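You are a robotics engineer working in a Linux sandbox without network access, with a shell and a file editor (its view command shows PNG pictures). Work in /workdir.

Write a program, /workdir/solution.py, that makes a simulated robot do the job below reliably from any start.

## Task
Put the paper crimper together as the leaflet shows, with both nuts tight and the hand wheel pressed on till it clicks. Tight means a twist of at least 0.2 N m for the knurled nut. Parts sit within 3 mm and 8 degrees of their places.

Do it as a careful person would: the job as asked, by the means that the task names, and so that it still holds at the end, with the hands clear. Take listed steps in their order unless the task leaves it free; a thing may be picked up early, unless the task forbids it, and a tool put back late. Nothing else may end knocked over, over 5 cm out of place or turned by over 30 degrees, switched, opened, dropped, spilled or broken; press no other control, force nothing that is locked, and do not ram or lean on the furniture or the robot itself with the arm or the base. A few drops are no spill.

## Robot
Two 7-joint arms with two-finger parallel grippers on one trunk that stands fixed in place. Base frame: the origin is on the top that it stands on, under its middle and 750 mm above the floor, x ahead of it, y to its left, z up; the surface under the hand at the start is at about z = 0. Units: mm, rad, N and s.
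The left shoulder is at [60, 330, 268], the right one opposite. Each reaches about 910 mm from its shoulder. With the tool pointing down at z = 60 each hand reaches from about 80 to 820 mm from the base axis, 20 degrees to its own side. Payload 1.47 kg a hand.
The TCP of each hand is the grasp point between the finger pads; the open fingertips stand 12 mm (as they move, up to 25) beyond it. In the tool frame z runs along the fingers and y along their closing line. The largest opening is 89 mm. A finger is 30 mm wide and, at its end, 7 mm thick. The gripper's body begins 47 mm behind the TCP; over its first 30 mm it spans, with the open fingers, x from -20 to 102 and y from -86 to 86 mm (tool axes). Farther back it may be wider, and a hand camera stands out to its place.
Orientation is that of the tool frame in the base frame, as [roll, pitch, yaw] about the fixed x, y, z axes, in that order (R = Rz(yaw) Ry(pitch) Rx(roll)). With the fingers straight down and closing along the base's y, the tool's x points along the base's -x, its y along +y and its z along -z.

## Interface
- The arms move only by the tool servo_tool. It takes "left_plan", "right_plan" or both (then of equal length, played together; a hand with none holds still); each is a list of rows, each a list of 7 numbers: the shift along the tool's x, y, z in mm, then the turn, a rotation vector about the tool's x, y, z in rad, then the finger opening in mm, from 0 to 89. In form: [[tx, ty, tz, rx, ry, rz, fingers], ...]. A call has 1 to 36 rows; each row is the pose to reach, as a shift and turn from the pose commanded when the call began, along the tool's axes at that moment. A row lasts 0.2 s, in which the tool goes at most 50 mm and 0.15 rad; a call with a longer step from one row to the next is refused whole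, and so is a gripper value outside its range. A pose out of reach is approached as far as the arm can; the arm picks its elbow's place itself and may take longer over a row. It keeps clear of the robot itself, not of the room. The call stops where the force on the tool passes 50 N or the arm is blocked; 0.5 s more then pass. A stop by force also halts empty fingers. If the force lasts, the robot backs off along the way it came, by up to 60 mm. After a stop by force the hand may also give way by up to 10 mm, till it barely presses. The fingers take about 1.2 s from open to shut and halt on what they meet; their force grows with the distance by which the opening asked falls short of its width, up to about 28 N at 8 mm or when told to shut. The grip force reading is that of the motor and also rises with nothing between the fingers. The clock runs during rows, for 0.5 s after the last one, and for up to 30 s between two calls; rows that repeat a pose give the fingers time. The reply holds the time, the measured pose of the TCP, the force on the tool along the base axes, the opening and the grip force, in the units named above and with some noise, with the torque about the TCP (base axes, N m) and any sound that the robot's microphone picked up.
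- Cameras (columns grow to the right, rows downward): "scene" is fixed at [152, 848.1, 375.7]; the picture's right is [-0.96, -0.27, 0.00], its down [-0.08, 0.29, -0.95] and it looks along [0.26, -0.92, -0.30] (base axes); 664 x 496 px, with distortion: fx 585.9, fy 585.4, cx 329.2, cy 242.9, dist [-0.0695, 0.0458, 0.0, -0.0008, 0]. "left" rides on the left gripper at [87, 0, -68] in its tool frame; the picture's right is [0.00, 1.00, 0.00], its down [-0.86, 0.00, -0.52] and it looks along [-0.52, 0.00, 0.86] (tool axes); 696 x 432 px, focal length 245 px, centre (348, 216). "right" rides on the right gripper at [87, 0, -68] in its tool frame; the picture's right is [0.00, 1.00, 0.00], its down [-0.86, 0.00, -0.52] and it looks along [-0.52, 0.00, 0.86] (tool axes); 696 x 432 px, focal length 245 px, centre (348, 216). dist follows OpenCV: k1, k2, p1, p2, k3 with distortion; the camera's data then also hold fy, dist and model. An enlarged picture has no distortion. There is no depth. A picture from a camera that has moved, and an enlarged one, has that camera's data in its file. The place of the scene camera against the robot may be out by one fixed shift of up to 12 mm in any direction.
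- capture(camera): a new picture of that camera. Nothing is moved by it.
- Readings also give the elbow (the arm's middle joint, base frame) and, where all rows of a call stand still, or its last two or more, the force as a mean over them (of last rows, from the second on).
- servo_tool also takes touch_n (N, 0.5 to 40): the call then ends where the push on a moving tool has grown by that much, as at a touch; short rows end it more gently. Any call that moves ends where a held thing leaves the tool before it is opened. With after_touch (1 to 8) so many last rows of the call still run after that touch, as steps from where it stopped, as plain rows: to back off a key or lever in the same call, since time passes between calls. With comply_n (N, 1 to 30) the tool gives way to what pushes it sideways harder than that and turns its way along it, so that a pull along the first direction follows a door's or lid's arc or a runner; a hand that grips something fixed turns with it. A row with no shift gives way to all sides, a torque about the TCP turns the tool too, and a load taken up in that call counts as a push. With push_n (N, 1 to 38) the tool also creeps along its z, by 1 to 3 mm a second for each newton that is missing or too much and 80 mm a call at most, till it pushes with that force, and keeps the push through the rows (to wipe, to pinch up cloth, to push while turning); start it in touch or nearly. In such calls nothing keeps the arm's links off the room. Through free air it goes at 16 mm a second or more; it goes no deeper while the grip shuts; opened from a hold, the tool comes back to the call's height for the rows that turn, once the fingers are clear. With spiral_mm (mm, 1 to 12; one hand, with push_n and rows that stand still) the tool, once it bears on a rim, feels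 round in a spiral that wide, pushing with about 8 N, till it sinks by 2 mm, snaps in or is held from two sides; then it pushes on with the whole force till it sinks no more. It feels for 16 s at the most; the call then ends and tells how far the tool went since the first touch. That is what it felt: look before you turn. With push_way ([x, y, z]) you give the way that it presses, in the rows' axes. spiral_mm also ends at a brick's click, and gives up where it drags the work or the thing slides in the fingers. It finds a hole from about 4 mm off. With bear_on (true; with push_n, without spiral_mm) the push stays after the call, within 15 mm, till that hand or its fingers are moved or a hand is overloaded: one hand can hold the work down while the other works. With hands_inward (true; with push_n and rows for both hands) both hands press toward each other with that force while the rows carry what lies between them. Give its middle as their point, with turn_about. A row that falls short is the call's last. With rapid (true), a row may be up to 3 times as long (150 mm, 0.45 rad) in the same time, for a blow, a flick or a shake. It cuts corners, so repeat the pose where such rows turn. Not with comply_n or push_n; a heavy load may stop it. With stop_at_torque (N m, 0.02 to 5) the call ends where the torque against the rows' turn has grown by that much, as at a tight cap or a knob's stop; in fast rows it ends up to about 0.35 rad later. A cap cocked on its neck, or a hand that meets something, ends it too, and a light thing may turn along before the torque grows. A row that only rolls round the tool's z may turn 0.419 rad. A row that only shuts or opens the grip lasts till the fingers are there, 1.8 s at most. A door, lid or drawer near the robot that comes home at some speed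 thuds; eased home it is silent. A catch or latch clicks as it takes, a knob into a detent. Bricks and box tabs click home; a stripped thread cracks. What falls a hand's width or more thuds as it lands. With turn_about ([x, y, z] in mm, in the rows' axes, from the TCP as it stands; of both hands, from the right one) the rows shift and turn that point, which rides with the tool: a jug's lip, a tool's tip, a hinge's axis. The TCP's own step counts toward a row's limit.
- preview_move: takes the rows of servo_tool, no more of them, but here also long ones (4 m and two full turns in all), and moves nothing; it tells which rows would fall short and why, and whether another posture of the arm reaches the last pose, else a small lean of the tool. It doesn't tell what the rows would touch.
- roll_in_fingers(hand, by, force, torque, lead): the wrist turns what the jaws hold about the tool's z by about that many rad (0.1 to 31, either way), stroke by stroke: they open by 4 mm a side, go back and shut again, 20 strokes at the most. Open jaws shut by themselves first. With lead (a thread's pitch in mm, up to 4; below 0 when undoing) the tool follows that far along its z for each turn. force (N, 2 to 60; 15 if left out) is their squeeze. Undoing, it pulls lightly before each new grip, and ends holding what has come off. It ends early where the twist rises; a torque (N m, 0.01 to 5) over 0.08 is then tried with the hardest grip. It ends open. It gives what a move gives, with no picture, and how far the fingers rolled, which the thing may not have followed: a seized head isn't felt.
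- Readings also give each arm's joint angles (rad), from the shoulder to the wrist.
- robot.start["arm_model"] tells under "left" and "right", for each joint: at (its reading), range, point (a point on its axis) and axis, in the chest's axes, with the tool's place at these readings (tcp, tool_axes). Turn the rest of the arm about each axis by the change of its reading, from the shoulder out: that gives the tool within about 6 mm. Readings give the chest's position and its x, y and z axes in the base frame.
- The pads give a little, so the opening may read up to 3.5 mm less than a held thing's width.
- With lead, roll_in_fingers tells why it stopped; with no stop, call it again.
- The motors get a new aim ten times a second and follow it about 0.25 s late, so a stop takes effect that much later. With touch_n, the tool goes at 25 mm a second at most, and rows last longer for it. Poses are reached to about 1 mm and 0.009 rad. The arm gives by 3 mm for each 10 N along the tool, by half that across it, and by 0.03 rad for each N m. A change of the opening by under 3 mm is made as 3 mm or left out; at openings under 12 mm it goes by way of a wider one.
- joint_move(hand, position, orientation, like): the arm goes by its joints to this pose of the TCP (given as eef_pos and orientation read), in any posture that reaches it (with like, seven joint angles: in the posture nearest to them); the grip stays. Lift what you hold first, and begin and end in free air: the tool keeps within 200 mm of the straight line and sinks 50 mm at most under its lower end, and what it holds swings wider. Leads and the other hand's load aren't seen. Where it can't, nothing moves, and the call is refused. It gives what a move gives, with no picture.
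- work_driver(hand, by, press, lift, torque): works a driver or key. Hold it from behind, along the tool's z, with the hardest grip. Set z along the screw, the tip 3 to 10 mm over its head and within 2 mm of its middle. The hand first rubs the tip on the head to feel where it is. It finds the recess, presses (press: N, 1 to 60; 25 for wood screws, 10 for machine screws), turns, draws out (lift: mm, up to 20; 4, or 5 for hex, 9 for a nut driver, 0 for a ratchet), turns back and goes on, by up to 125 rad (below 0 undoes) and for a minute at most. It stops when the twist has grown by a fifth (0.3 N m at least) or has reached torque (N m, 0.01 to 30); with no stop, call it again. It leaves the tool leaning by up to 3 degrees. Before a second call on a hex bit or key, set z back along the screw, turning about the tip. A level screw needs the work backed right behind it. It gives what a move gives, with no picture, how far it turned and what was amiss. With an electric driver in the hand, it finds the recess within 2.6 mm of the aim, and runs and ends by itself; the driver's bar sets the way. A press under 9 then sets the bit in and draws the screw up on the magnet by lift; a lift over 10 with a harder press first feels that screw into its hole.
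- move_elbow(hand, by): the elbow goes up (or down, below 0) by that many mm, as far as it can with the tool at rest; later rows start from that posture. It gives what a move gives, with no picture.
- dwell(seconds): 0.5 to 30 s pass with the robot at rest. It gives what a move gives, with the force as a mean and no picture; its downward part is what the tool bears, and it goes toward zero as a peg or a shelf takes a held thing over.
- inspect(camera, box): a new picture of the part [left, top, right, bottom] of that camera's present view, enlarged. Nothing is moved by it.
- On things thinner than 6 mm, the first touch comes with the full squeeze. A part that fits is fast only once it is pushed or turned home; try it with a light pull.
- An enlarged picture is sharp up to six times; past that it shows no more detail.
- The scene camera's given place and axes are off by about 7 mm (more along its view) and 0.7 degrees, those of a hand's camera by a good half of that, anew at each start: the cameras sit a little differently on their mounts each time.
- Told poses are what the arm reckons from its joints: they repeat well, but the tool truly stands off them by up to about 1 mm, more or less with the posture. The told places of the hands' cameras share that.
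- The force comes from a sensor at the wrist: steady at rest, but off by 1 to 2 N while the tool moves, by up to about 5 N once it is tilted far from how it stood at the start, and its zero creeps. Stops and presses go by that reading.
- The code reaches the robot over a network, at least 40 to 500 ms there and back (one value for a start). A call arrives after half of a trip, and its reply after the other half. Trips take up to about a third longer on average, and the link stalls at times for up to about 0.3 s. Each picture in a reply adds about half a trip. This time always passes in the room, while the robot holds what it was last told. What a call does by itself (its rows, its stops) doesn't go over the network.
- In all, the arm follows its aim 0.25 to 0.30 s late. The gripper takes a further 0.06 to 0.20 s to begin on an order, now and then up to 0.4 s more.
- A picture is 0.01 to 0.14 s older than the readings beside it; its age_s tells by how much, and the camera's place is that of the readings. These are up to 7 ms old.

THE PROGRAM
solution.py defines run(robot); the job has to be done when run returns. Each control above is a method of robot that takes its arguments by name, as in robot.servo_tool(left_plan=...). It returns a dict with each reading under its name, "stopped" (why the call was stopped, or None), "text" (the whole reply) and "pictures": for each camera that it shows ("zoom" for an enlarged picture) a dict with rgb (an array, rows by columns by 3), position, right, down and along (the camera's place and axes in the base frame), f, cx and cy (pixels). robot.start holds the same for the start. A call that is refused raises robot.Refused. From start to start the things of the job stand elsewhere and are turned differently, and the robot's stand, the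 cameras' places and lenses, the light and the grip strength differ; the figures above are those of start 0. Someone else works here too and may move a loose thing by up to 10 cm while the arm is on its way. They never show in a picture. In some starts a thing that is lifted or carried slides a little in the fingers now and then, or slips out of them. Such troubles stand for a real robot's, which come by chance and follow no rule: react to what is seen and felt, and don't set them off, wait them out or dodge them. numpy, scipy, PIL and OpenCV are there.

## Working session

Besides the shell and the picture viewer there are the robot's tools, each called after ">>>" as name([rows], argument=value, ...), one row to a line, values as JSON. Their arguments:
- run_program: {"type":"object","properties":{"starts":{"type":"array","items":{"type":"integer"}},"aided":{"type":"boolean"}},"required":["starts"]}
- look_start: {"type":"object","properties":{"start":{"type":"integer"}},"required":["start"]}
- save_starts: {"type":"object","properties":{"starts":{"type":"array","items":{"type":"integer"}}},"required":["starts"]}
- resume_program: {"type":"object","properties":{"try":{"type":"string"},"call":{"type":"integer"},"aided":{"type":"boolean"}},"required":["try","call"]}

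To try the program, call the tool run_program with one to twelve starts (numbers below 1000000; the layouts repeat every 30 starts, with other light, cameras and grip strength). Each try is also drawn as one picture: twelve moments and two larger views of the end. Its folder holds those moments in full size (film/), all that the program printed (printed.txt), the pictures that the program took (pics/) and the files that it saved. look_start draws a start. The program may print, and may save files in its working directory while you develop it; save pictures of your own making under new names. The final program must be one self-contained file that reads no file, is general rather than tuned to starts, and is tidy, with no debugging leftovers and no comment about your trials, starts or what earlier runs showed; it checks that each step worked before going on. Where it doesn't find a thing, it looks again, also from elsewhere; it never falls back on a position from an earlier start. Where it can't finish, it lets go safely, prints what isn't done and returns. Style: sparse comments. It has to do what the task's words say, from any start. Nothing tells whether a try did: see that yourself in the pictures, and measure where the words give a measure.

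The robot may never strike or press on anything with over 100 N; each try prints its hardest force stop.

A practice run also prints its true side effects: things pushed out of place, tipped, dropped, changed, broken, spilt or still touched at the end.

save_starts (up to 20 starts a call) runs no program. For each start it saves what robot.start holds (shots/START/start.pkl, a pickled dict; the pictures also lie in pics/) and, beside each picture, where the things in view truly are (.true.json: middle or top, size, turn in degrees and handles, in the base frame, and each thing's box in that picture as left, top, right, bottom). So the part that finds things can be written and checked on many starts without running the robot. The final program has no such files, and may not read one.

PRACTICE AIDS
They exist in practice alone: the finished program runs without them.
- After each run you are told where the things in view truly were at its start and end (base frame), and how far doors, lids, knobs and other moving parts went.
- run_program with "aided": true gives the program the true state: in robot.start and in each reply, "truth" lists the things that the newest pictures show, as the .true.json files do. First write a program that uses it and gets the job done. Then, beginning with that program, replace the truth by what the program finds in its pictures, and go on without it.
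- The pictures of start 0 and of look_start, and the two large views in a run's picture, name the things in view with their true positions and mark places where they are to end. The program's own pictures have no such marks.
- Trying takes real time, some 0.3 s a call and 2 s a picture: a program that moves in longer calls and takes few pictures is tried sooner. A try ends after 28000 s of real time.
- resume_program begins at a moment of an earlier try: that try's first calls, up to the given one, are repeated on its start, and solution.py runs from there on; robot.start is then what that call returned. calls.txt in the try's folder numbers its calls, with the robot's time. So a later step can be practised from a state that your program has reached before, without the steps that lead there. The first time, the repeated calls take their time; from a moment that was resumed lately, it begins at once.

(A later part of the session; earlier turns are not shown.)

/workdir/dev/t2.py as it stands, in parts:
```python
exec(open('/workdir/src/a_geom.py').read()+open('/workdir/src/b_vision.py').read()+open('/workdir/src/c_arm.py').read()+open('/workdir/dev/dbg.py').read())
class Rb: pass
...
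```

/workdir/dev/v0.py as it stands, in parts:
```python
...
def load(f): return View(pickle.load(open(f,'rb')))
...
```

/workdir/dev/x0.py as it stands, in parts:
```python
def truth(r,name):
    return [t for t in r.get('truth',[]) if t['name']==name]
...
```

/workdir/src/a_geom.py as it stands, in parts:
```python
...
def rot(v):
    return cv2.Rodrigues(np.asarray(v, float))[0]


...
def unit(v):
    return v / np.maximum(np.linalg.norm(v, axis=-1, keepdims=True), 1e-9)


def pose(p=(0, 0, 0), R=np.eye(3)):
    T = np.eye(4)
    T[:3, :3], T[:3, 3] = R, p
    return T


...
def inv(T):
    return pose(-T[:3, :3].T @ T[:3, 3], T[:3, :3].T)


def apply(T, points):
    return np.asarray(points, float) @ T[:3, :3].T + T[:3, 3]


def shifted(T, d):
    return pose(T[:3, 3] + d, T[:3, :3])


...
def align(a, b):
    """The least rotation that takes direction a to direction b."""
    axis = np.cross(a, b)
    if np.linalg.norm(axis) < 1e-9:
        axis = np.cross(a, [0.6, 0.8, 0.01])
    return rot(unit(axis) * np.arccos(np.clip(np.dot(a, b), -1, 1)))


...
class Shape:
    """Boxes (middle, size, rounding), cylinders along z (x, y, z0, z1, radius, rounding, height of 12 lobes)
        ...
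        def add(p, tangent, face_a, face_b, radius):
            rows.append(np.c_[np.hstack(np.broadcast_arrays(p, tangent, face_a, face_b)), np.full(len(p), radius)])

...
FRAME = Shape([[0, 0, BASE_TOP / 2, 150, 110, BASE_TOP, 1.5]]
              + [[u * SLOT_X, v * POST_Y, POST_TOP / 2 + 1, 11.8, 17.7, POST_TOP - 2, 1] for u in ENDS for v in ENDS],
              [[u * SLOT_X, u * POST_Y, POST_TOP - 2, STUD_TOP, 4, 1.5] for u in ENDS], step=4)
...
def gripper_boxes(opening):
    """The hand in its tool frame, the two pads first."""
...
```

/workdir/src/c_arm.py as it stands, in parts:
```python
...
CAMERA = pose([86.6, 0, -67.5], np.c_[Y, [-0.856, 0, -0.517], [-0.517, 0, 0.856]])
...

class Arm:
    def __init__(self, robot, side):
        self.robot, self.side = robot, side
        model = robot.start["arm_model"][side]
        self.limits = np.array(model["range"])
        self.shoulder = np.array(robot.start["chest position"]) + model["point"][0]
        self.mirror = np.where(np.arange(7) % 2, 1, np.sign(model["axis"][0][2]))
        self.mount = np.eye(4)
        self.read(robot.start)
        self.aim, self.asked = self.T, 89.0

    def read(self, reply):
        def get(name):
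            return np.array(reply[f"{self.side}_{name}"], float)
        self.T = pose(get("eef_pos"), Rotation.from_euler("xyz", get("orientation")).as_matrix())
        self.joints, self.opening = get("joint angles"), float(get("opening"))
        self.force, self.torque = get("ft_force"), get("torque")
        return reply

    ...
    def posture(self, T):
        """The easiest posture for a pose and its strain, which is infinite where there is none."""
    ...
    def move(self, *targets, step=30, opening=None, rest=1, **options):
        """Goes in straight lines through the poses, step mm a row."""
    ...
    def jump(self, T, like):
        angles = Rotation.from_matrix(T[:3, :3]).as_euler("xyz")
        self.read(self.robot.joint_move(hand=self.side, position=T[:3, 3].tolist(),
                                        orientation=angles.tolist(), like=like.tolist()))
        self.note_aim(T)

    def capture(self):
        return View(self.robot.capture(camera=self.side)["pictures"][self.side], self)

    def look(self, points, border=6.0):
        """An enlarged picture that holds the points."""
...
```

```bash
cd /workdir; cp dev/e1.py dev/e1_wheel.py
python - <<'E'
import pickle
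t=pickle.load(open('truth.pkl','rb'))
seen=set()
for s in t:
    for x in t[s]:
        if x['name']=='parts board': print(s,x['centre'],x['size'],x['yaw'],end=' | ')
        elif x['name'] not in seen and 'centre' in x: seen.add(x['name']); 
print()
for s in t:
    for x in t[s]:
        if x['name'] in seen and (x.get('foot_top_z',[0,0])[1]>45 or x.get('top_z',0)>45): seen.discard(x['name']); print(x['name'],x['centre'],x.get('size'),x.get('foot_top_z'),x.get('top_z'))
E
python - <<'E'
s=open('/workdir/src/c_arm.py').read()
s=s.replace('''    def capture(self):''','''    def raised(self, T, load=()):
        """The pose, lifted until the hand and its load pass over everything."""
        low = apply(T, np.vstack([HAND.corners, *load]))[:, 2].min()
        return shifted(T, Z * max(0, TRAVEL_HEIGHT - low))

    def travel(self, T, load=()):
        up, over = self.raised(self.aim, load), self.raised(T, load)
        if up[2, 3] > self.aim[2, 3] + 5:
            self.move(up, step=40, rest=0)
        self.jump(over, self.posture(over)[0])

    def viewpoint(self, eyes, target):
        """The easiest tool pose that has the camera at one of the eyes, looking at the target."""
        options = []
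        for eye, roll in itertools.product(eyes, np.arange(0, 6.2, np.pi / 8)):
            T = pose(eye, align(Z, unit(target - eye)) @ rot(Z * roll)) @ inv(CAMERA)
            q, strain = self.posture(T)
            if T[2, 2] < -0.6 and strain < np.inf:
                options.append((strain + 1.5 * T[2, 2] + 0.25 * np.abs(q - self.joints).max(), T))
        return min(options, key=lambda o: o[0])[1] if options else None

    def capture(self):''')
s=s.replace('''

class Arm:''','''HAND = Shape(gripper_boxes(20), step=50)
TRAVEL_HEIGHT = 190


class Arm:''')
open('/workdir/src/c_arm.py','w').write(s)
E
cat > dev/e1.py <<'E'
SURVEY=[([240,500,400],[270,400,0]),([430,350,400],[300,320,0]),([210,190,400],[270,200,0]),([400,70,400],[290,100,0]),([300,-130,290],[260,0,60]),([170,40,290],[260,0,60])]
def run(robot):
    arms=[Arm(robot,'left'),Arm(robot,'right')]; out=[]
    TR=pickle.load(open('/workdir/truth.pkl','rb')); 
    tr=[]
    def note(r):
        for t in r.get('truth',[]):
            if not any(t['name']==u['name'] and t['centre']==u['centre'] for u in tr): tr.append(t)
    def shot(a,r,k,tag):
        p=r['pictures'][k]; note(r); out.append(dict(side=a.side,opening=a.opening,tag=tag,T=a.T,pic={**p,'rgb':cv2.imencode('.png',p['rgb'])[1]}))
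    note(robot.start)
    def zoom(a,pts,tag,border=6):
        f=robot.inspect; got={}
        class P: 
            def inspect(s,**k): got['r']=f(**k); return got['r']
        a.robot=P(); a.look(pts,border); a.robot=robot; shot(a,got['r'],'zoom',tag)
    def park(a,sg): a.travel(a.viewpoint([np.array([240,sg*500,400.])],np.array([270,sg*400,0.])))
    park(arms[1],-1)
    for a,sg in zip(arms,(1,-1)):
        for i,(e,t) in enumerate(SURVEY):
            T=a.viewpoint([np.array(e)*[1,sg,1.]],np.array(t)*[1,sg,1.])
            if T is None: print('no pose',a.side,i); continue
            try: a.travel(T)
            except robot.Refused as x: print('refused',a.side,i,x); continue
            shot(a,robot.capture(camera=a.side),a.side,('survey',i))
            fr=[t for t in tr if t['name']=='crimper frame']
            if i>=2 and fr: zoom(a,apply(pose([*fr[0]['centre'][:2],0],rot(Z*np.radians(fr[0]['yaw']))),FRAME.corners),('frame',i),10)
        parts=[t for t in tr if t['name'] in('bearing block','pressure block','knurled nut','bridge plate','drive roller','top roller','hand wheel') and t['centre'][1]*sg>0]
        c=np.array([280,sg*280,15.])
        for j,az in enumerate((-1.6*sg,0,1.9*sg) if sg<0 else(-1.3,.6)):
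            T=a.viewpoint([c+[150*np.cos(az),150*np.sin(az),300]],c)
            try: a.travel(T)
            except robot.Refused as x: print('refused',a.side,'look',j,x); continue
            shot(a,robot.capture(camera=a.side),a.side,('look',j))
            for t in parts: zoom(a,np.array(t['centre'])+np.vstack([np.eye(3),-np.eye(3)])*max(t['size'])*.55,('part',j,t['name'],t['centre']),15)
        if sg>0: park(a,sg)
    pickle.dump((out,tr,{k:v for k,v in robot.start.items() if k!='pictures'}),open('data.pk','wb'))
E
sh dev/mk
```

```text
3 [262.0, -285.0, 5.0] [300.0, 210.0, 9.0] -90.0 | 5 [262.0, -285.0, 5.0] [300.0, 210.0, 9.0] -90.0 | 21 [262.0, -285.0, 5.0] [300.0, 210.0, 9.0] -90.0 | 28 [262.0, -285.0, 5.0] [300.0, 210.0, 9.0] -90.0 | 
crimper frame [259.0, -33.0, 70.0] [150.0, 110.0, 139.0] [0.0, 139.0] None
glue bottle collar [480.0, -345.0, 150.0] [29.0, 28.0, 16.0] [142.0, 158.0] None
wide three-petal cone [432.0, 96.0, 18.0] None None 67.0
narrow three-petal cone [429.0, 14.0, 27.0] None None 58.0
glue bottle [480.0, -345.0, 78.0] [61.0, 41.0, 155.0] [0.0, 155.0] None
leaflet [668.0, 180.0, 133.0] [420.0, 193.0, 265.0] [0.0, 265.0] None
bird house ornament [509.0, -607.0, 138.0] [153.0, 50.0, 276.0] [0.0, 277.0] None
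flattened three-petal cone [509.0, 186.0, 12.0] None None 53.0
oval sign [500.0, -595.0, 91.0] [86.0, 3.0, 65.0] [58.0, 123.0] None
rose bouquet [427.0, -811.0, 145.0] [189.0, 193.0, 276.0] [6.0, 284.0] None
nail lamp [249.0, -564.0, 50.0] [210.0, 197.0, 99.0] [0.0, 99.0] None
```

>>> run_program(starts=[30,37], aided=true)

```text
start 30: the program ran to its end; ended at 51 s after 71 calls; force stops 0; side effects: none; picture: runs/022_start30/film.png
truly, at the start (base frame, mm): crimper frame middle [259.0, -33.0, 70.0], turned -172.0 degrees; bearing block middle [284.0, -110.0, 13.0], turned -12.0 degrees; pressure block middle [285.0, -253.0, 22.0], turned -172.0 degrees; bearing block middle [303.0, -317.0, 22.0], turned -120.0 degrees; pressure block middle [214.0, -420.0, 22.0], turned -132.0 degrees; drive roller middle [193.0, 291.0, 23.0], turned 178.0 degrees; top roller middle [283.0, 299.0, 23.0], turned 178.0 degrees; bridge plate middle [188.0, -277.0, 23.0], turned -97.0 degrees; knurled nut middle [417.0, -299.0, 10.0], turned -124.0 degrees; knurled nut middle [326.0, -225.0, 19.0], turned -115.0 degrees; hand wheel middle [315.0, 158.0, 22.0], turned 60.0 degrees; glue nozzle middle [480.0, -345.0, 169.0], turned to 120.0 degrees (shut 0.0, open 120.0); glue bottle collar middle [480.0, -345.0, 150.0], turned -128.0 degrees; narrow three-petal cone middle [429.0, 14.0, 27.0], its own corners [[403.0, 43.0, 2.0], [417.0, -24.0, 2.0], [454.0, -14.0, 2.0], [460.0, 41.0, 1.0]], 67% lying open; glue bottle middle [480.0, -345.0, 78.0], turned -128.0 degrees; wide three-petal cone middle [432.0, 96.0, 18.0], its own corners [[397.0, 130.0, 16.0], [405.0, 57.0, 9.0], [423.0, 57.0, 30.0], [458.0, 102.0, 3.0]], 49% lying open
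truly, at the end (base frame, mm): crimper frame middle [259.0, -33.0, 70.0], turned -172.0 degrees; bearing block middle [284.0, -110.0, 13.0], turned -12.0 degrees; pressure block middle [285.0, -253.0, 22.0], turned -172.0 degrees; bearing block middle [303.0, -317.0, 22.0], turned -120.0 degrees; pressure block middle [214.0, -420.0, 22.0], turned -132.0 degrees; drive roller middle [193.0, 291.0, 23.0], turned 178.0 degrees; top roller middle [283.0, 299.0, 23.0], turned 178.0 degrees; bridge plate middle [188.0, -277.0, 23.0], turned -97.0 degrees; knurled nut middle [417.0, -299.0, 10.0], turned -124.0 degrees; knurled nut middle [326.0, -225.0, 19.0], turned -115.0 degrees; hand wheel middle [315.0, 158.0, 22.0], turned 60.0 degrees; glue nozzle middle [480.0, -345.0, 169.0], turned to 120.0 degrees (shut 0.0, open 120.0); glue bottle collar middle [480.0, -345.0, 150.0], turned -128.0 degrees; parts board middle [262.0, -285.0, 5.0], turned -90.0 degrees; glue bottle middle [480.0, -345.0, 78.0], turned -128.0 degrees; nail lamp middle [248.0, -564.0, 50.0], turned -90.0 degrees
truly, parts that move: glue nozzle turns from 0 (shut) to 120 (open) degrees: 120 at the start, 120 to 120 on the way, 120 at the end

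start 37: the program ran to its end; ended at 52 s after 71 calls; force stops 0; side effects: none; picture: runs/022_start37/film.png
truly, at the start (base frame, mm): crimper frame middle [295.0, 4.0, 70.0], turned -107.0 degrees; bearing block middle [195.0, -324.0, 22.0], turned 63.0 degrees; pressure block middle [295.0, -233.0, 22.0], turned 90.0 degrees; bearing block middle [249.0, -320.0, 22.0], turned -81.0 degrees; pressure block middle [321.0, -114.0, 10.0], turned -144.0 degrees; drive roller middle [211.0, 300.0, 23.0], turned -180.0 degrees; top roller middle [301.0, 311.0, 23.0], turned -180.0 degrees; bridge plate middle [188.0, -124.0, 20.0], turned 180.0 degrees; knurled nut middle [304.0, -392.0, 19.0], turned 113.0 degrees; knurled nut middle [387.0, -398.0, 13.0], turned -90.0 degrees; hand wheel middle [183.0, 179.0, 22.0], turned -97.0 degrees; glue nozzle middle [480.0, -345.0, 169.0], turned to 120.0 degrees (shut 0.0, open 120.0); glue bottle collar middle [480.0, -345.0, 150.0], turned -128.0 degrees; glue bottle middle [480.0, -345.0, 78.0], turned -128.0 degrees; wide three-petal cone middle [432.0, 96.0, 18.0], its own corners [[397.0, 130.0, 16.0], [405.0, 57.0, 9.0], [423.0, 57.0, 30.0], [458.0, 102.0, 3.0]], 49% lying open; flattened three-petal cone middle [509.0, 186.0, 12.0], its own corners [[501.0, 207.0, 1.0], [474.0, 158.0, 0.0], [560.0, 142.0, 5.0], [505.0, 208.0, 3.0]], 62% lying open
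truly, at the end (base frame, mm): crimper frame middle [295.0, 4.0, 70.0], turned -107.0 degrees; bearing block middle [195.0, -324.0, 22.0], turned 63.0 degrees; pressure block middle [295.0, -233.0, 22.0], turned 90.0 degrees; bearing block middle [249.0, -320.0, 22.0], turned -81.0 degrees; pressure block middle [321.0, -114.0, 10.0], turned -144.0 degrees; drive roller middle [211.0, 300.0, 23.0], turned -180.0 degrees; top roller middle [301.0, 311.0, 23.0], turned -180.0 degrees; bridge plate middle [188.0, -124.0, 20.0], turned 180.0 degrees; knurled nut middle [304.0, -392.0, 19.0], turned 113.0 degrees; knurled nut middle [387.0, -398.0, 13.0], turned -90.0 degrees; hand wheel middle [183.0, 179.0, 22.0], turned -97.0 degrees; glue nozzle middle [480.0, -345.0, 169.0], turned to 120.0 degrees (shut 0.0, open 120.0); glue bottle collar middle [480.0, -345.0, 150.0], turned -128.0 degrees; parts board middle [262.0, -285.0, 5.0], turned -90.0 degrees; glue bottle middle [480.0, -345.0, 78.0], turned -128.0 degrees; nail lamp middle [248.0, -564.0, 50.0], turned -90.0 degrees
truly, parts that move: glue nozzle turns from 0 (shut) to 120 (open) degrees: 120 at the start, 120 to 120 on the way, 120 at the end; thirty second key slides from 0 (shut) to 2 (open) mm: -0 at the start, -0 to -0 on the way, -0 at the end; sixty second key slides from 0 (shut) to 2 (open) mm: -0 at the start, -0 to -0 on the way, -0 at the end
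```

```bash
cd /workdir; ls runs | tail -3; df -h . | tail -1; du -sh runs
```

```text
021_start2
022_start30
022_start37
/dev/vda        252G  2.0G   80G   3% /
432M	runs
```

```bash
cd /workdir && ls && ls src dev runs && wc -l src/* dev/*.py && cat dev/mk
```

```text
dev
pics
runs
shots
solution.py
src
start0
tab.py
truth.pkl
dev:
dbg.py
e1.py
e1_blocks.py
e1_bridge.py
e1_nut.py
e1_nut2.py
e1_rollers.py
e1_wheel.py
f1.py
f2.py
f3.py
f4.py
f5.py
k0.py
k1.py
lib0.py
mk
mont.py
t1.py
t2.py
t3.py
t4.py
t5.py
t6.py
t7.py
v0.py
x0.py

runs:
002_start1
004_start0
005_start2
006_start0
007_start0
008_start2
009_start2
010_start2
011_start2
012_start2
013_start2
014_start2
015_start2
016_start2
017_start2
018_start2
019_start2
020_start2
021_start2
022_start30
022_start37

src:
a_geom.py
b_vision.py
c_arm.py
  194 src/a_geom.py
  117 src/b_vision.py
  145 src/c_arm.py
   16 dev/dbg.py
   37 dev/e1.py
   29 dev/e1_blocks.py
   21 dev/e1_bridge.py
   25 dev/e1_nut.py
   42 dev/e1_nut2.py
   29 dev/e1_rollers.py
   27 dev/e1_wheel.py
   15 dev/f1.py
   32 dev/f2.py
   28 dev/f3.py
   18 dev/f4.py
   37 dev/f5.py
   34 dev/k0.py
   29 dev/k1.py
   42 dev/lib0.py
   11 dev/mont.py
   10 dev/t1.py
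   12 dev/t2.py
   12 dev/t3.py
   21 dev/t4.py
    9 dev/t5.py
   20 dev/t6.py
   25 dev/t7.py
  166 dev/v0.py
   76 dev/x0.py
 1279 total
#!/bin/sh
cd /workdir; cat src/a_geom.py src/b_vision.py src/c_arm.py dev/dbg.py dev/x0.py dev/e1.py > solution.py
```

```bash
cd /workdir && cat src/a_geom.py src/b_vision.py
```

```text
"""Assembles the paper crimper: blocks, rollers, bridge plate, nuts and hand wheel."""
import itertools

import cv2
import numpy as np
from scipy import ndimage
from scipy.spatial.transform import Rotation

X, Y, Z = np.eye(3)
DOWN = np.diag([-1.0, 1.0, -1.0])


class Failed(Exception):
    """A step did not work this time."""


# ---------------------------------------------------------------- poses

def rot(v):
    return cv2.Rodrigues(np.asarray(v, float))[0]


def rotvec(R):
    return Rotation.from_matrix(R).as_rotvec()


def unit(v):
    return v / np.maximum(np.linalg.norm(v, axis=-1, keepdims=True), 1e-9)


def pose(p=(0, 0, 0), R=np.eye(3)):
    T = np.eye(4)
    T[:3, :3], T[:3, 3] = R, p
    return T


def turn(v):
    return pose(R=rot(v))


def inv(T):
    return pose(-T[:3, :3].T @ T[:3, 3], T[:3, :3].T)


def apply(T, points):
    return np.asarray(points, float) @ T[:3, :3].T + T[:3, 3]


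def shifted(T, d):
    return pose(T[:3, 3] + d, T[:3, :3])


def nudged(T, d):
    return pose(T[:3, 3] + d[:3], rot(d[3:6]) @ T[:3, :3])


def between(A, B):
    return np.r_[B[:3, 3] - A[:3, 3], rotvec(B[:3, :3] @ A[:3, :3].T)]


def apart(A, B):
    d = between(A, B)
    return np.linalg.norm(d[:3]), np.linalg.norm(d[3:])


def align(a, b):
    """The least rotation that takes direction a to direction b."""
    axis = np.cross(a, b)
    if np.linalg.norm(axis) < 1e-9:
        axis = np.cross(a, [0.6, 0.8, 0.01])
    return rot(unit(axis) * np.arccos(np.clip(np.dot(a, b), -1, 1)))


def ring(n):
    a = np.arange(n) * 2 * np.pi / n
    return np.c_[np.cos(a), np.sin(a), np.zeros(n)]


def ry(a):
    c, s, o = np.cos(a), np.sin(a), np.zeros_like(a)
    return np.stack([c, o, s, o, o + 1, o, -s, o, c], -1).reshape(-1, 3, 3)


def rz(a):
    c, s, o = np.cos(a), np.sin(a), np.zeros_like(a)
    return np.stack([c, -s, o, s, c, o, o, o, o + 1], -1).reshape(-1, 3, 3)


# ---------------------------------------------------------------- shapes

class Shape:
    """Boxes (middle, size, rounding), cylinders along z (x, y, z0, z1, radius, rounding, height of 12 lobes)
    and hole rims (x, y, z, radius; below 0 on an underside)."""

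    def __init__(self, boxes=(), cylinders=(), holes=(), step=2.5):
        self.boxes = np.array(boxes, float).reshape(-1, 7)
        self.cylinders = np.array([[*c, 0][:7] for c in cylinders], float).reshape(-1, 7)
        rows = []

        def add(p, tangent, face_a, face_b, radius):
            rows.append(np.c_[np.hstack(np.broadcast_arrays(p, tangent, face_a, face_b)), np.full(len(p), radius)])

        def along(length):
            n = max(2, int(length / step))
            return ((np.arange(n)[:, None] + 0.5) / n * 2 - 1) * (1 - min(0.3, 2 / length))

        for box in self.boxes:
            half = np.diag(box[3:6] / 2 - box[6])
            for i, u, v in itertools.product(range(3), (-1, 1), (-1, 1)):
                t, a, b = half[i], u * half[i - 1], v * half[i - 2]
                add(box[:3] + a + b + along(box[3 + i]) * t, unit(t), unit(a), unit(b), box[6])
        for x, y, z0, z1, radius, r, lobe in self.cylinders:
            n = ring(max(16, int(7 * radius / step)))
            rim = n * (radius - r + lobe * np.cos(12 * np.arctan2(n[:, 1:2], n[:, :1])))
            for z, u in ((z0 + r, -1), (z1 - r, 1)):
                add([x, y, z] + rim, unit(np.roll(rim, -1, 0) - np.roll(rim, 1, 0)), n, u * Z, r)
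                if not lobe:
                    add([x, y, (z0 + z1) / 2] + along(z1 - z0) * Z * ((z1 - z0) / 2 - r), u * Z, 0 * Z, 0 * Z, radius)
        for x, y, z, radius in holes:
            n = ring(max(24, int(10 * abs(radius) / step)))
            add([x, y, z] + n * abs(radius), np.cross(Z, n), np.sign(radius) * Z, np.sign(radius) * Z, 0)
        self.p, self.t, self.a, self.b, self.r = np.split(np.vstack(rows), [3, 6, 9, 12], axis=1)
        self.solids = [b[:3] + b[3:6] / 2 * list(itertools.product((-1, 1), repeat=3)) for b in self.boxes]
        self.solids += [np.vstack([[x, y, z] + ring(16) * radius for z in (z0, z1)])
                        for x, y, z0, z1, radius, *_ in self.cylinders]
        self.corners = np.vstack(self.solids)
        self.middle = (self.corners.min(0) + self.corners.max(0)) / 2
        self.radius = np.linalg.norm(self.corners - self.middle, axis=1).max()

    def edges(self, eye):
        """Edge points as seen from eye: their places, which face it, which are mere creases."""
        view = unit(eye - self.p)
        a, b = (self.a * view).sum(1), (self.b * view).sum(1)
        out, mid = unit(np.cross(self.t, view)), self.a + self.b
        out *= np.where((out * mid).sum(1) < 0, -1, 1)[:, None]
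        crease = np.minimum(a, b) > 0.08
        out[crease] = unit(mid[crease])
        return self.p + self.r * out, (np.maximum(a, b) > 0.08) | ~mid.any(1), crease & (self.r[:, 0] > 0)

    def hides(self, points, eye, grow=-0.35):
        d = eye - points
        d[np.abs(d) < 1e-6] = 1e-6
        hidden = np.zeros(len(points), bool)
        if len(self.boxes):
            mid = (self.boxes[:, :3] - points[:, None]) / d[:, None]
            half = (self.boxes[:, 3:6] / 2 + grow - 0.3 * self.boxes[:, 6:]) / np.abs(d[:, None])
            near, far = (mid - half).max(2), (mid + half).min(2)
            hidden |= ((near < far) & (far > 0) & (near < 1)).any(1)
        if len(self.cylinders):
            c = self.cylinders
            g = grow - 0.3 * c[:, 5]
            e = points[:, None, :2] - c[:, :2]
            a, b = (d[:, :2] ** 2).sum(1)[:, None], (e * d[:, None, :2]).sum(2)
            root = np.sqrt(np.maximum(b * b - a * ((e * e).sum(2) - (c[:, 4] - c[:, 6] + g) ** 2), 0))
            z0, z1 = (c[:, 2] - g - points[:, 2:]) / d[:, 2:], (c[:, 3] + g - points[:, 2:]) / d[:, 2:]
            near, far = np.maximum((-b - root) / a, np.minimum(z0, z1)), np.minimum((root - b) / a, np.maximum(z0, z1))
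            hidden |= ((near < far) & (far > 0) & (near < 1)).any(1)
        return hidden


SLOT_X, POST_Y = 50.0, 17.2
BASE_TOP, POST_TOP, STUD_TOP = 12.5, 111.3, 139.0
ENDS = (-1, 1)

FRAME = Shape([[0, 0, BASE_TOP / 2, 150, 110, BASE_TOP, 1.5]]
              + [[u * SLOT_X, v * POST_Y, POST_TOP / 2 + 1, 11.8, 17.7, POST_TOP - 2, 1] for u in ENDS for v in ENDS],
              [[u * SLOT_X, u * POST_Y, POST_TOP - 2, STUD_TOP, 4, 1.5] for u in ENDS], step=4)
BLOCK = Shape([[u * 8.2, 0, 0, 3.25, 26, 26, 0.8] for u in ENDS] + [[0, 0, 0, 13.2, 15.6, 26, 0.8]], step=1.5)
NUT = Shape(cylinders=[[0, 0, -3, 9.5, 13.1, 1], [0, 0, -9.5, -2.5, 8, 0.5]],
            holes=[[0, 0, 9.5, 4.35], [0, 0, -9.5, -4.35]], step=1.5)
BRIDGE = Shape([[0, 0, 4.5, 128, 52, 9, 0.01], [0, 0, 15, 32, 14.2, 26, 2]],
               holes=[[u * SLOT_X, u * POST_Y, 9, 4.75] for u in ENDS], step=3)
TOP_ROLLER = Shape(cylinders=[[0, 0, -39, 39, 15, 1.5], [0, 0, -59.5, -37, 7.7, 0.5], [0, 0, 37, 59.5, 7.7, 0.5]], step=2)
DRIVE_ROLLER = Shape(cylinders=[[0, 0, -39, 39, 15, 1.5], [0, 0, -59.5, -37, 7.7, 0.5], [0, 0, 37, 65.4, 7.7, 0.5],
                                [0, 0, 63, 82, 5, 0.8]], step=2)
WHEEL = Shape(cylinders=[[0, 0, -7.6, 6.4, 23, 0, 0.65], [0, 0, 5, 9.5, 20, 0, 0.55], [0, 0, -15.5, -5, 12, 0]],
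              holes=[[0, 0, -15.5, -5.1]], step=1.2)


def fingertip(opening):
    return np.sqrt(55 ** 2 - (opening / 2 - 9) ** 2) - 29.9


def gripper_boxes(opening):
    """The hand in its tool frame, the two pads first."""
    w, tip = opening / 2, fingertip(opening)
    link = 0.36 * opening + 56
    boxes = [[0, u * (w + 3.3), tip - 20.5, 31, 6.6, 41] for u in ENDS]
    for u in ENDS:
        boxes += [[0, u * (w + 9.5), tip - 25, 16, 6, 32], [0, u * (w + 12), tip - 57, 28, 20, 36],
                  [0, u * (w + 20 + link) / 2, tip - 72, 12, link - w - 20, 42]]
    boxes += [[6, 0, -75, 54, 106, 54], [0, 0, -132, 76, 106, 62], [0, 0, -215, 86, 90, 104],
              [-43, 0, -102, 26, 32, 44], [91, 0, -84, 38, 30, 37], [55, 0, -109, 40, 12, 40]]
    return np.c_[boxes, np.zeros(len(boxes))]


# ---------------------------------------------------------------- fitting shapes to pictures

OPPONENT = np.array([[0.33, 0.34, 0.33], [0.9, -0.9, 0], [0.35, 0.35, -0.7]])
COARSE = (8, 8, 5, 5, 3, 3, 2, 1.2, 0.8)
NEAR = (4, 3, 2, 2, 1.2, 0.8)
FINE = (1.5, 1, 0.7, 0.5)


class View:
    """One picture of a hand's camera."""

    def __init__(self, picture, arm):
        u, _, v = np.linalg.svd(np.c_[picture["right"], picture["down"], picture["along"]])
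        self.told = pose(picture["position"], u @ v)
        self.T = self.told @ arm.mount
        self.tool = self.told @ inv(CAMERA)
        self.fingers = Shape(gripper_boxes(arm.opening)[:9], step=50)
        self.f, self.centre = picture["f"], np.array([picture["cx"], picture["cy"]]) - 0.5
        self.rgb = picture["rgb"]
        self.size = np.array(self.rgb.shape[1::-1])
        self.tones = cv2.GaussianBlur(cv2.transform(self.rgb.astype(np.float32), OPPONENT), (0, 0), 0.8)

    @property
    def eye(self):
        return self.T[:3, 3]

    def project(self, points):
        q = (points - self.eye) @ self.T[:3, :3]
        return self.centre + self.f * q[..., :2] / np.maximum(q[..., 2:], 1), q

    def on_plane(self, pixel, z):
        ray = self.T[:3, :3] @ np.r_[(np.asarray(pixel) - self.centre) / self.f, 1]
        return self.eye + ray * (z - self.eye[2]) / ray[2]

    def match(self, shape, T, reach, others=()):
        """For each visible edge point of the shape, the offset in mm to the best edge of the picture within reach."""
        eye = apply(inv(T), self.eye)
        points, facing, crease = shape.edges(eye)
        i = np.flatnonzero(facing)
        i = i[~shape.hides(points[i], eye)]
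        world = apply(T, points[i])
        uv, q = self.project(world)
        seen = (q[:, 2] > 20) & (uv > 3).all(1) & (uv < self.size - 4).all(1)
        for other, place in [(self.fingers, self.tool), *others]:
            back = inv(place)
            seen &= ~other.hides(apply(back, world), apply(back, self.eye), 0.6)
        if seen.sum() < 8:
            return None
        i, world, uv, q = i[seen], world[seen], uv[seen], q[seen]
        t = unit(self.project(world + 0.1 * shape.t[i] @ T[:3, :3].T)[0] - uv)
        n = np.c_[-t[:, 1], t[:, 0]]
        span = int(np.clip(reach * self.f / q[:, 2].mean(), 3, 60))
        k = np.arange(-span - 2, span + 3)
        grid = uv[:, None, None] + k[:, None, None] * n[:, None, None] + np.c_[[-2, 0, 2]] * t[:, None, None]
        profile = cv2.remap(self.tones, grid.astype(np.float32).reshape(len(i), -1, 2), None, cv2.INTER_LINEAR,
                            borderMode=cv2.BORDER_REPLICATE).reshape(len(i), len(k), 3, 3).sum(2) / 3
        g = np.linalg.norm(profile[:, 2:] - profile[:, :-2], axis=2) / 2
        peak = g[:, 1:-1] * ((g[:, 1:-1] >= g[:, :-2]) & (g[:, 1:-1] > g[:, 2:])) * 60 / (profile[:, 2:-2, 0] + 30)
        j = (peak / (peak + 4) * np.exp(-0.5 * (k[2:-2] / (0.7 * span)) ** 2)).argmax(1)
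        row = np.arange(len(j))
        a, b, c = g[row, j], g[row, j + 1], g[row, j + 2]
        offset = j - span + np.clip(0.5 * (a - c) / np.minimum(a - 2 * b + c, -1e-6), -0.5, 0.5)
        strength = peak[row, j] ** 2 / (peak[row, j] ** 2 + 4)
        way = np.c_[n, -(n * q[:, :2]).sum(1) / q[:, 2]] @ self.T[:3, :3].T
        return world, way, offset * q[:, 2] / self.f, strength, np.where(crease[i], 0.25, 1.0)


def robust_step(J, r, w, reach, stiffness, pull):
    x = np.zeros(J.shape[1])
    for scale in (1, 0.5, 0.3):
        u = w / (1 + ((r - J @ x) / (scale * reach)) ** 2) ** 2
        x = np.linalg.solve((J.T * u) @ J + stiffness, (J.T * u) @ r + pull)
    return x


def fit(shape, T, views, reaches=NEAR, others=(), prior=None, slack=0.35):
    """Fits the pose of a shape to the edges in the views. Gives it with the share of edges that agree.
    prior: a pose, the axes to judge in, and the expected error along and about each of them."""
    for reach in reaches:
        found = [m for m in (view.match(shape, T, reach, others) for view in views) if m]
        if not found:
            return T, 0.0
        world, way, r, strength, weight = map(np.concatenate, zip(*found))
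        J = np.c_[way, np.cross(world - T[:3, 3], way)]
        stiffness, pull = np.diag([0.01] * 3 + [0.03 * shape.radius ** 2] * 3), np.zeros(6)
        if prior:
            axes = np.kron(np.eye(2), prior[1])
            hold = axes @ np.diag(0.3 / np.square(prior[2])) @ axes.T
            stiffness, pull = stiffness + hold, hold @ between(T, prior[0])
        x = robust_step(J, r, strength * weight, reach, stiffness, pull)
        T = nudged(T, x)
    return T, float((strength * weight * np.exp(-0.5 * ((r - J @ x) / slack) ** 2)).sum() / weight.sum())


def calibrate(views, T):
    """The camera's true place on its mount and the frame's pose, from views of the frame."""
    mount = np.eye(4)
    for reach in (10, 8, 6, 5, 4, 3, 2, 2, 1.2, 0.8):
        rows = []
        for view in views:
            view.T = view.told @ mount
            found = view.match(FRAME, T, reach)
            if found:
                world, way, r, strength, weight = found
                R = view.told[:3, :3]
                rows.append(np.c_[way, np.cross(world - T[:3, 3], way), -way @ R,
                                  -np.cross(world - view.eye, way) @ R, r, strength * weight])
        rows = np.vstack(rows)
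        hold = np.r_[np.zeros(6), np.full(3, 0.3 / 4 ** 2), np.full(3, 0.3 / 0.01 ** 2)]
        x = robust_step(rows[:, :12], rows[:, 12], rows[:, 13], reach, np.diag(hold + 1e-3),
                        hold * np.r_[np.zeros(6), -between(np.eye(4), mount)])
        T, mount = nudged(T, x[:6]), nudged(mount, x[6:])
    for view in views:
        view.T = view.told @ mount
    return mount, T
```

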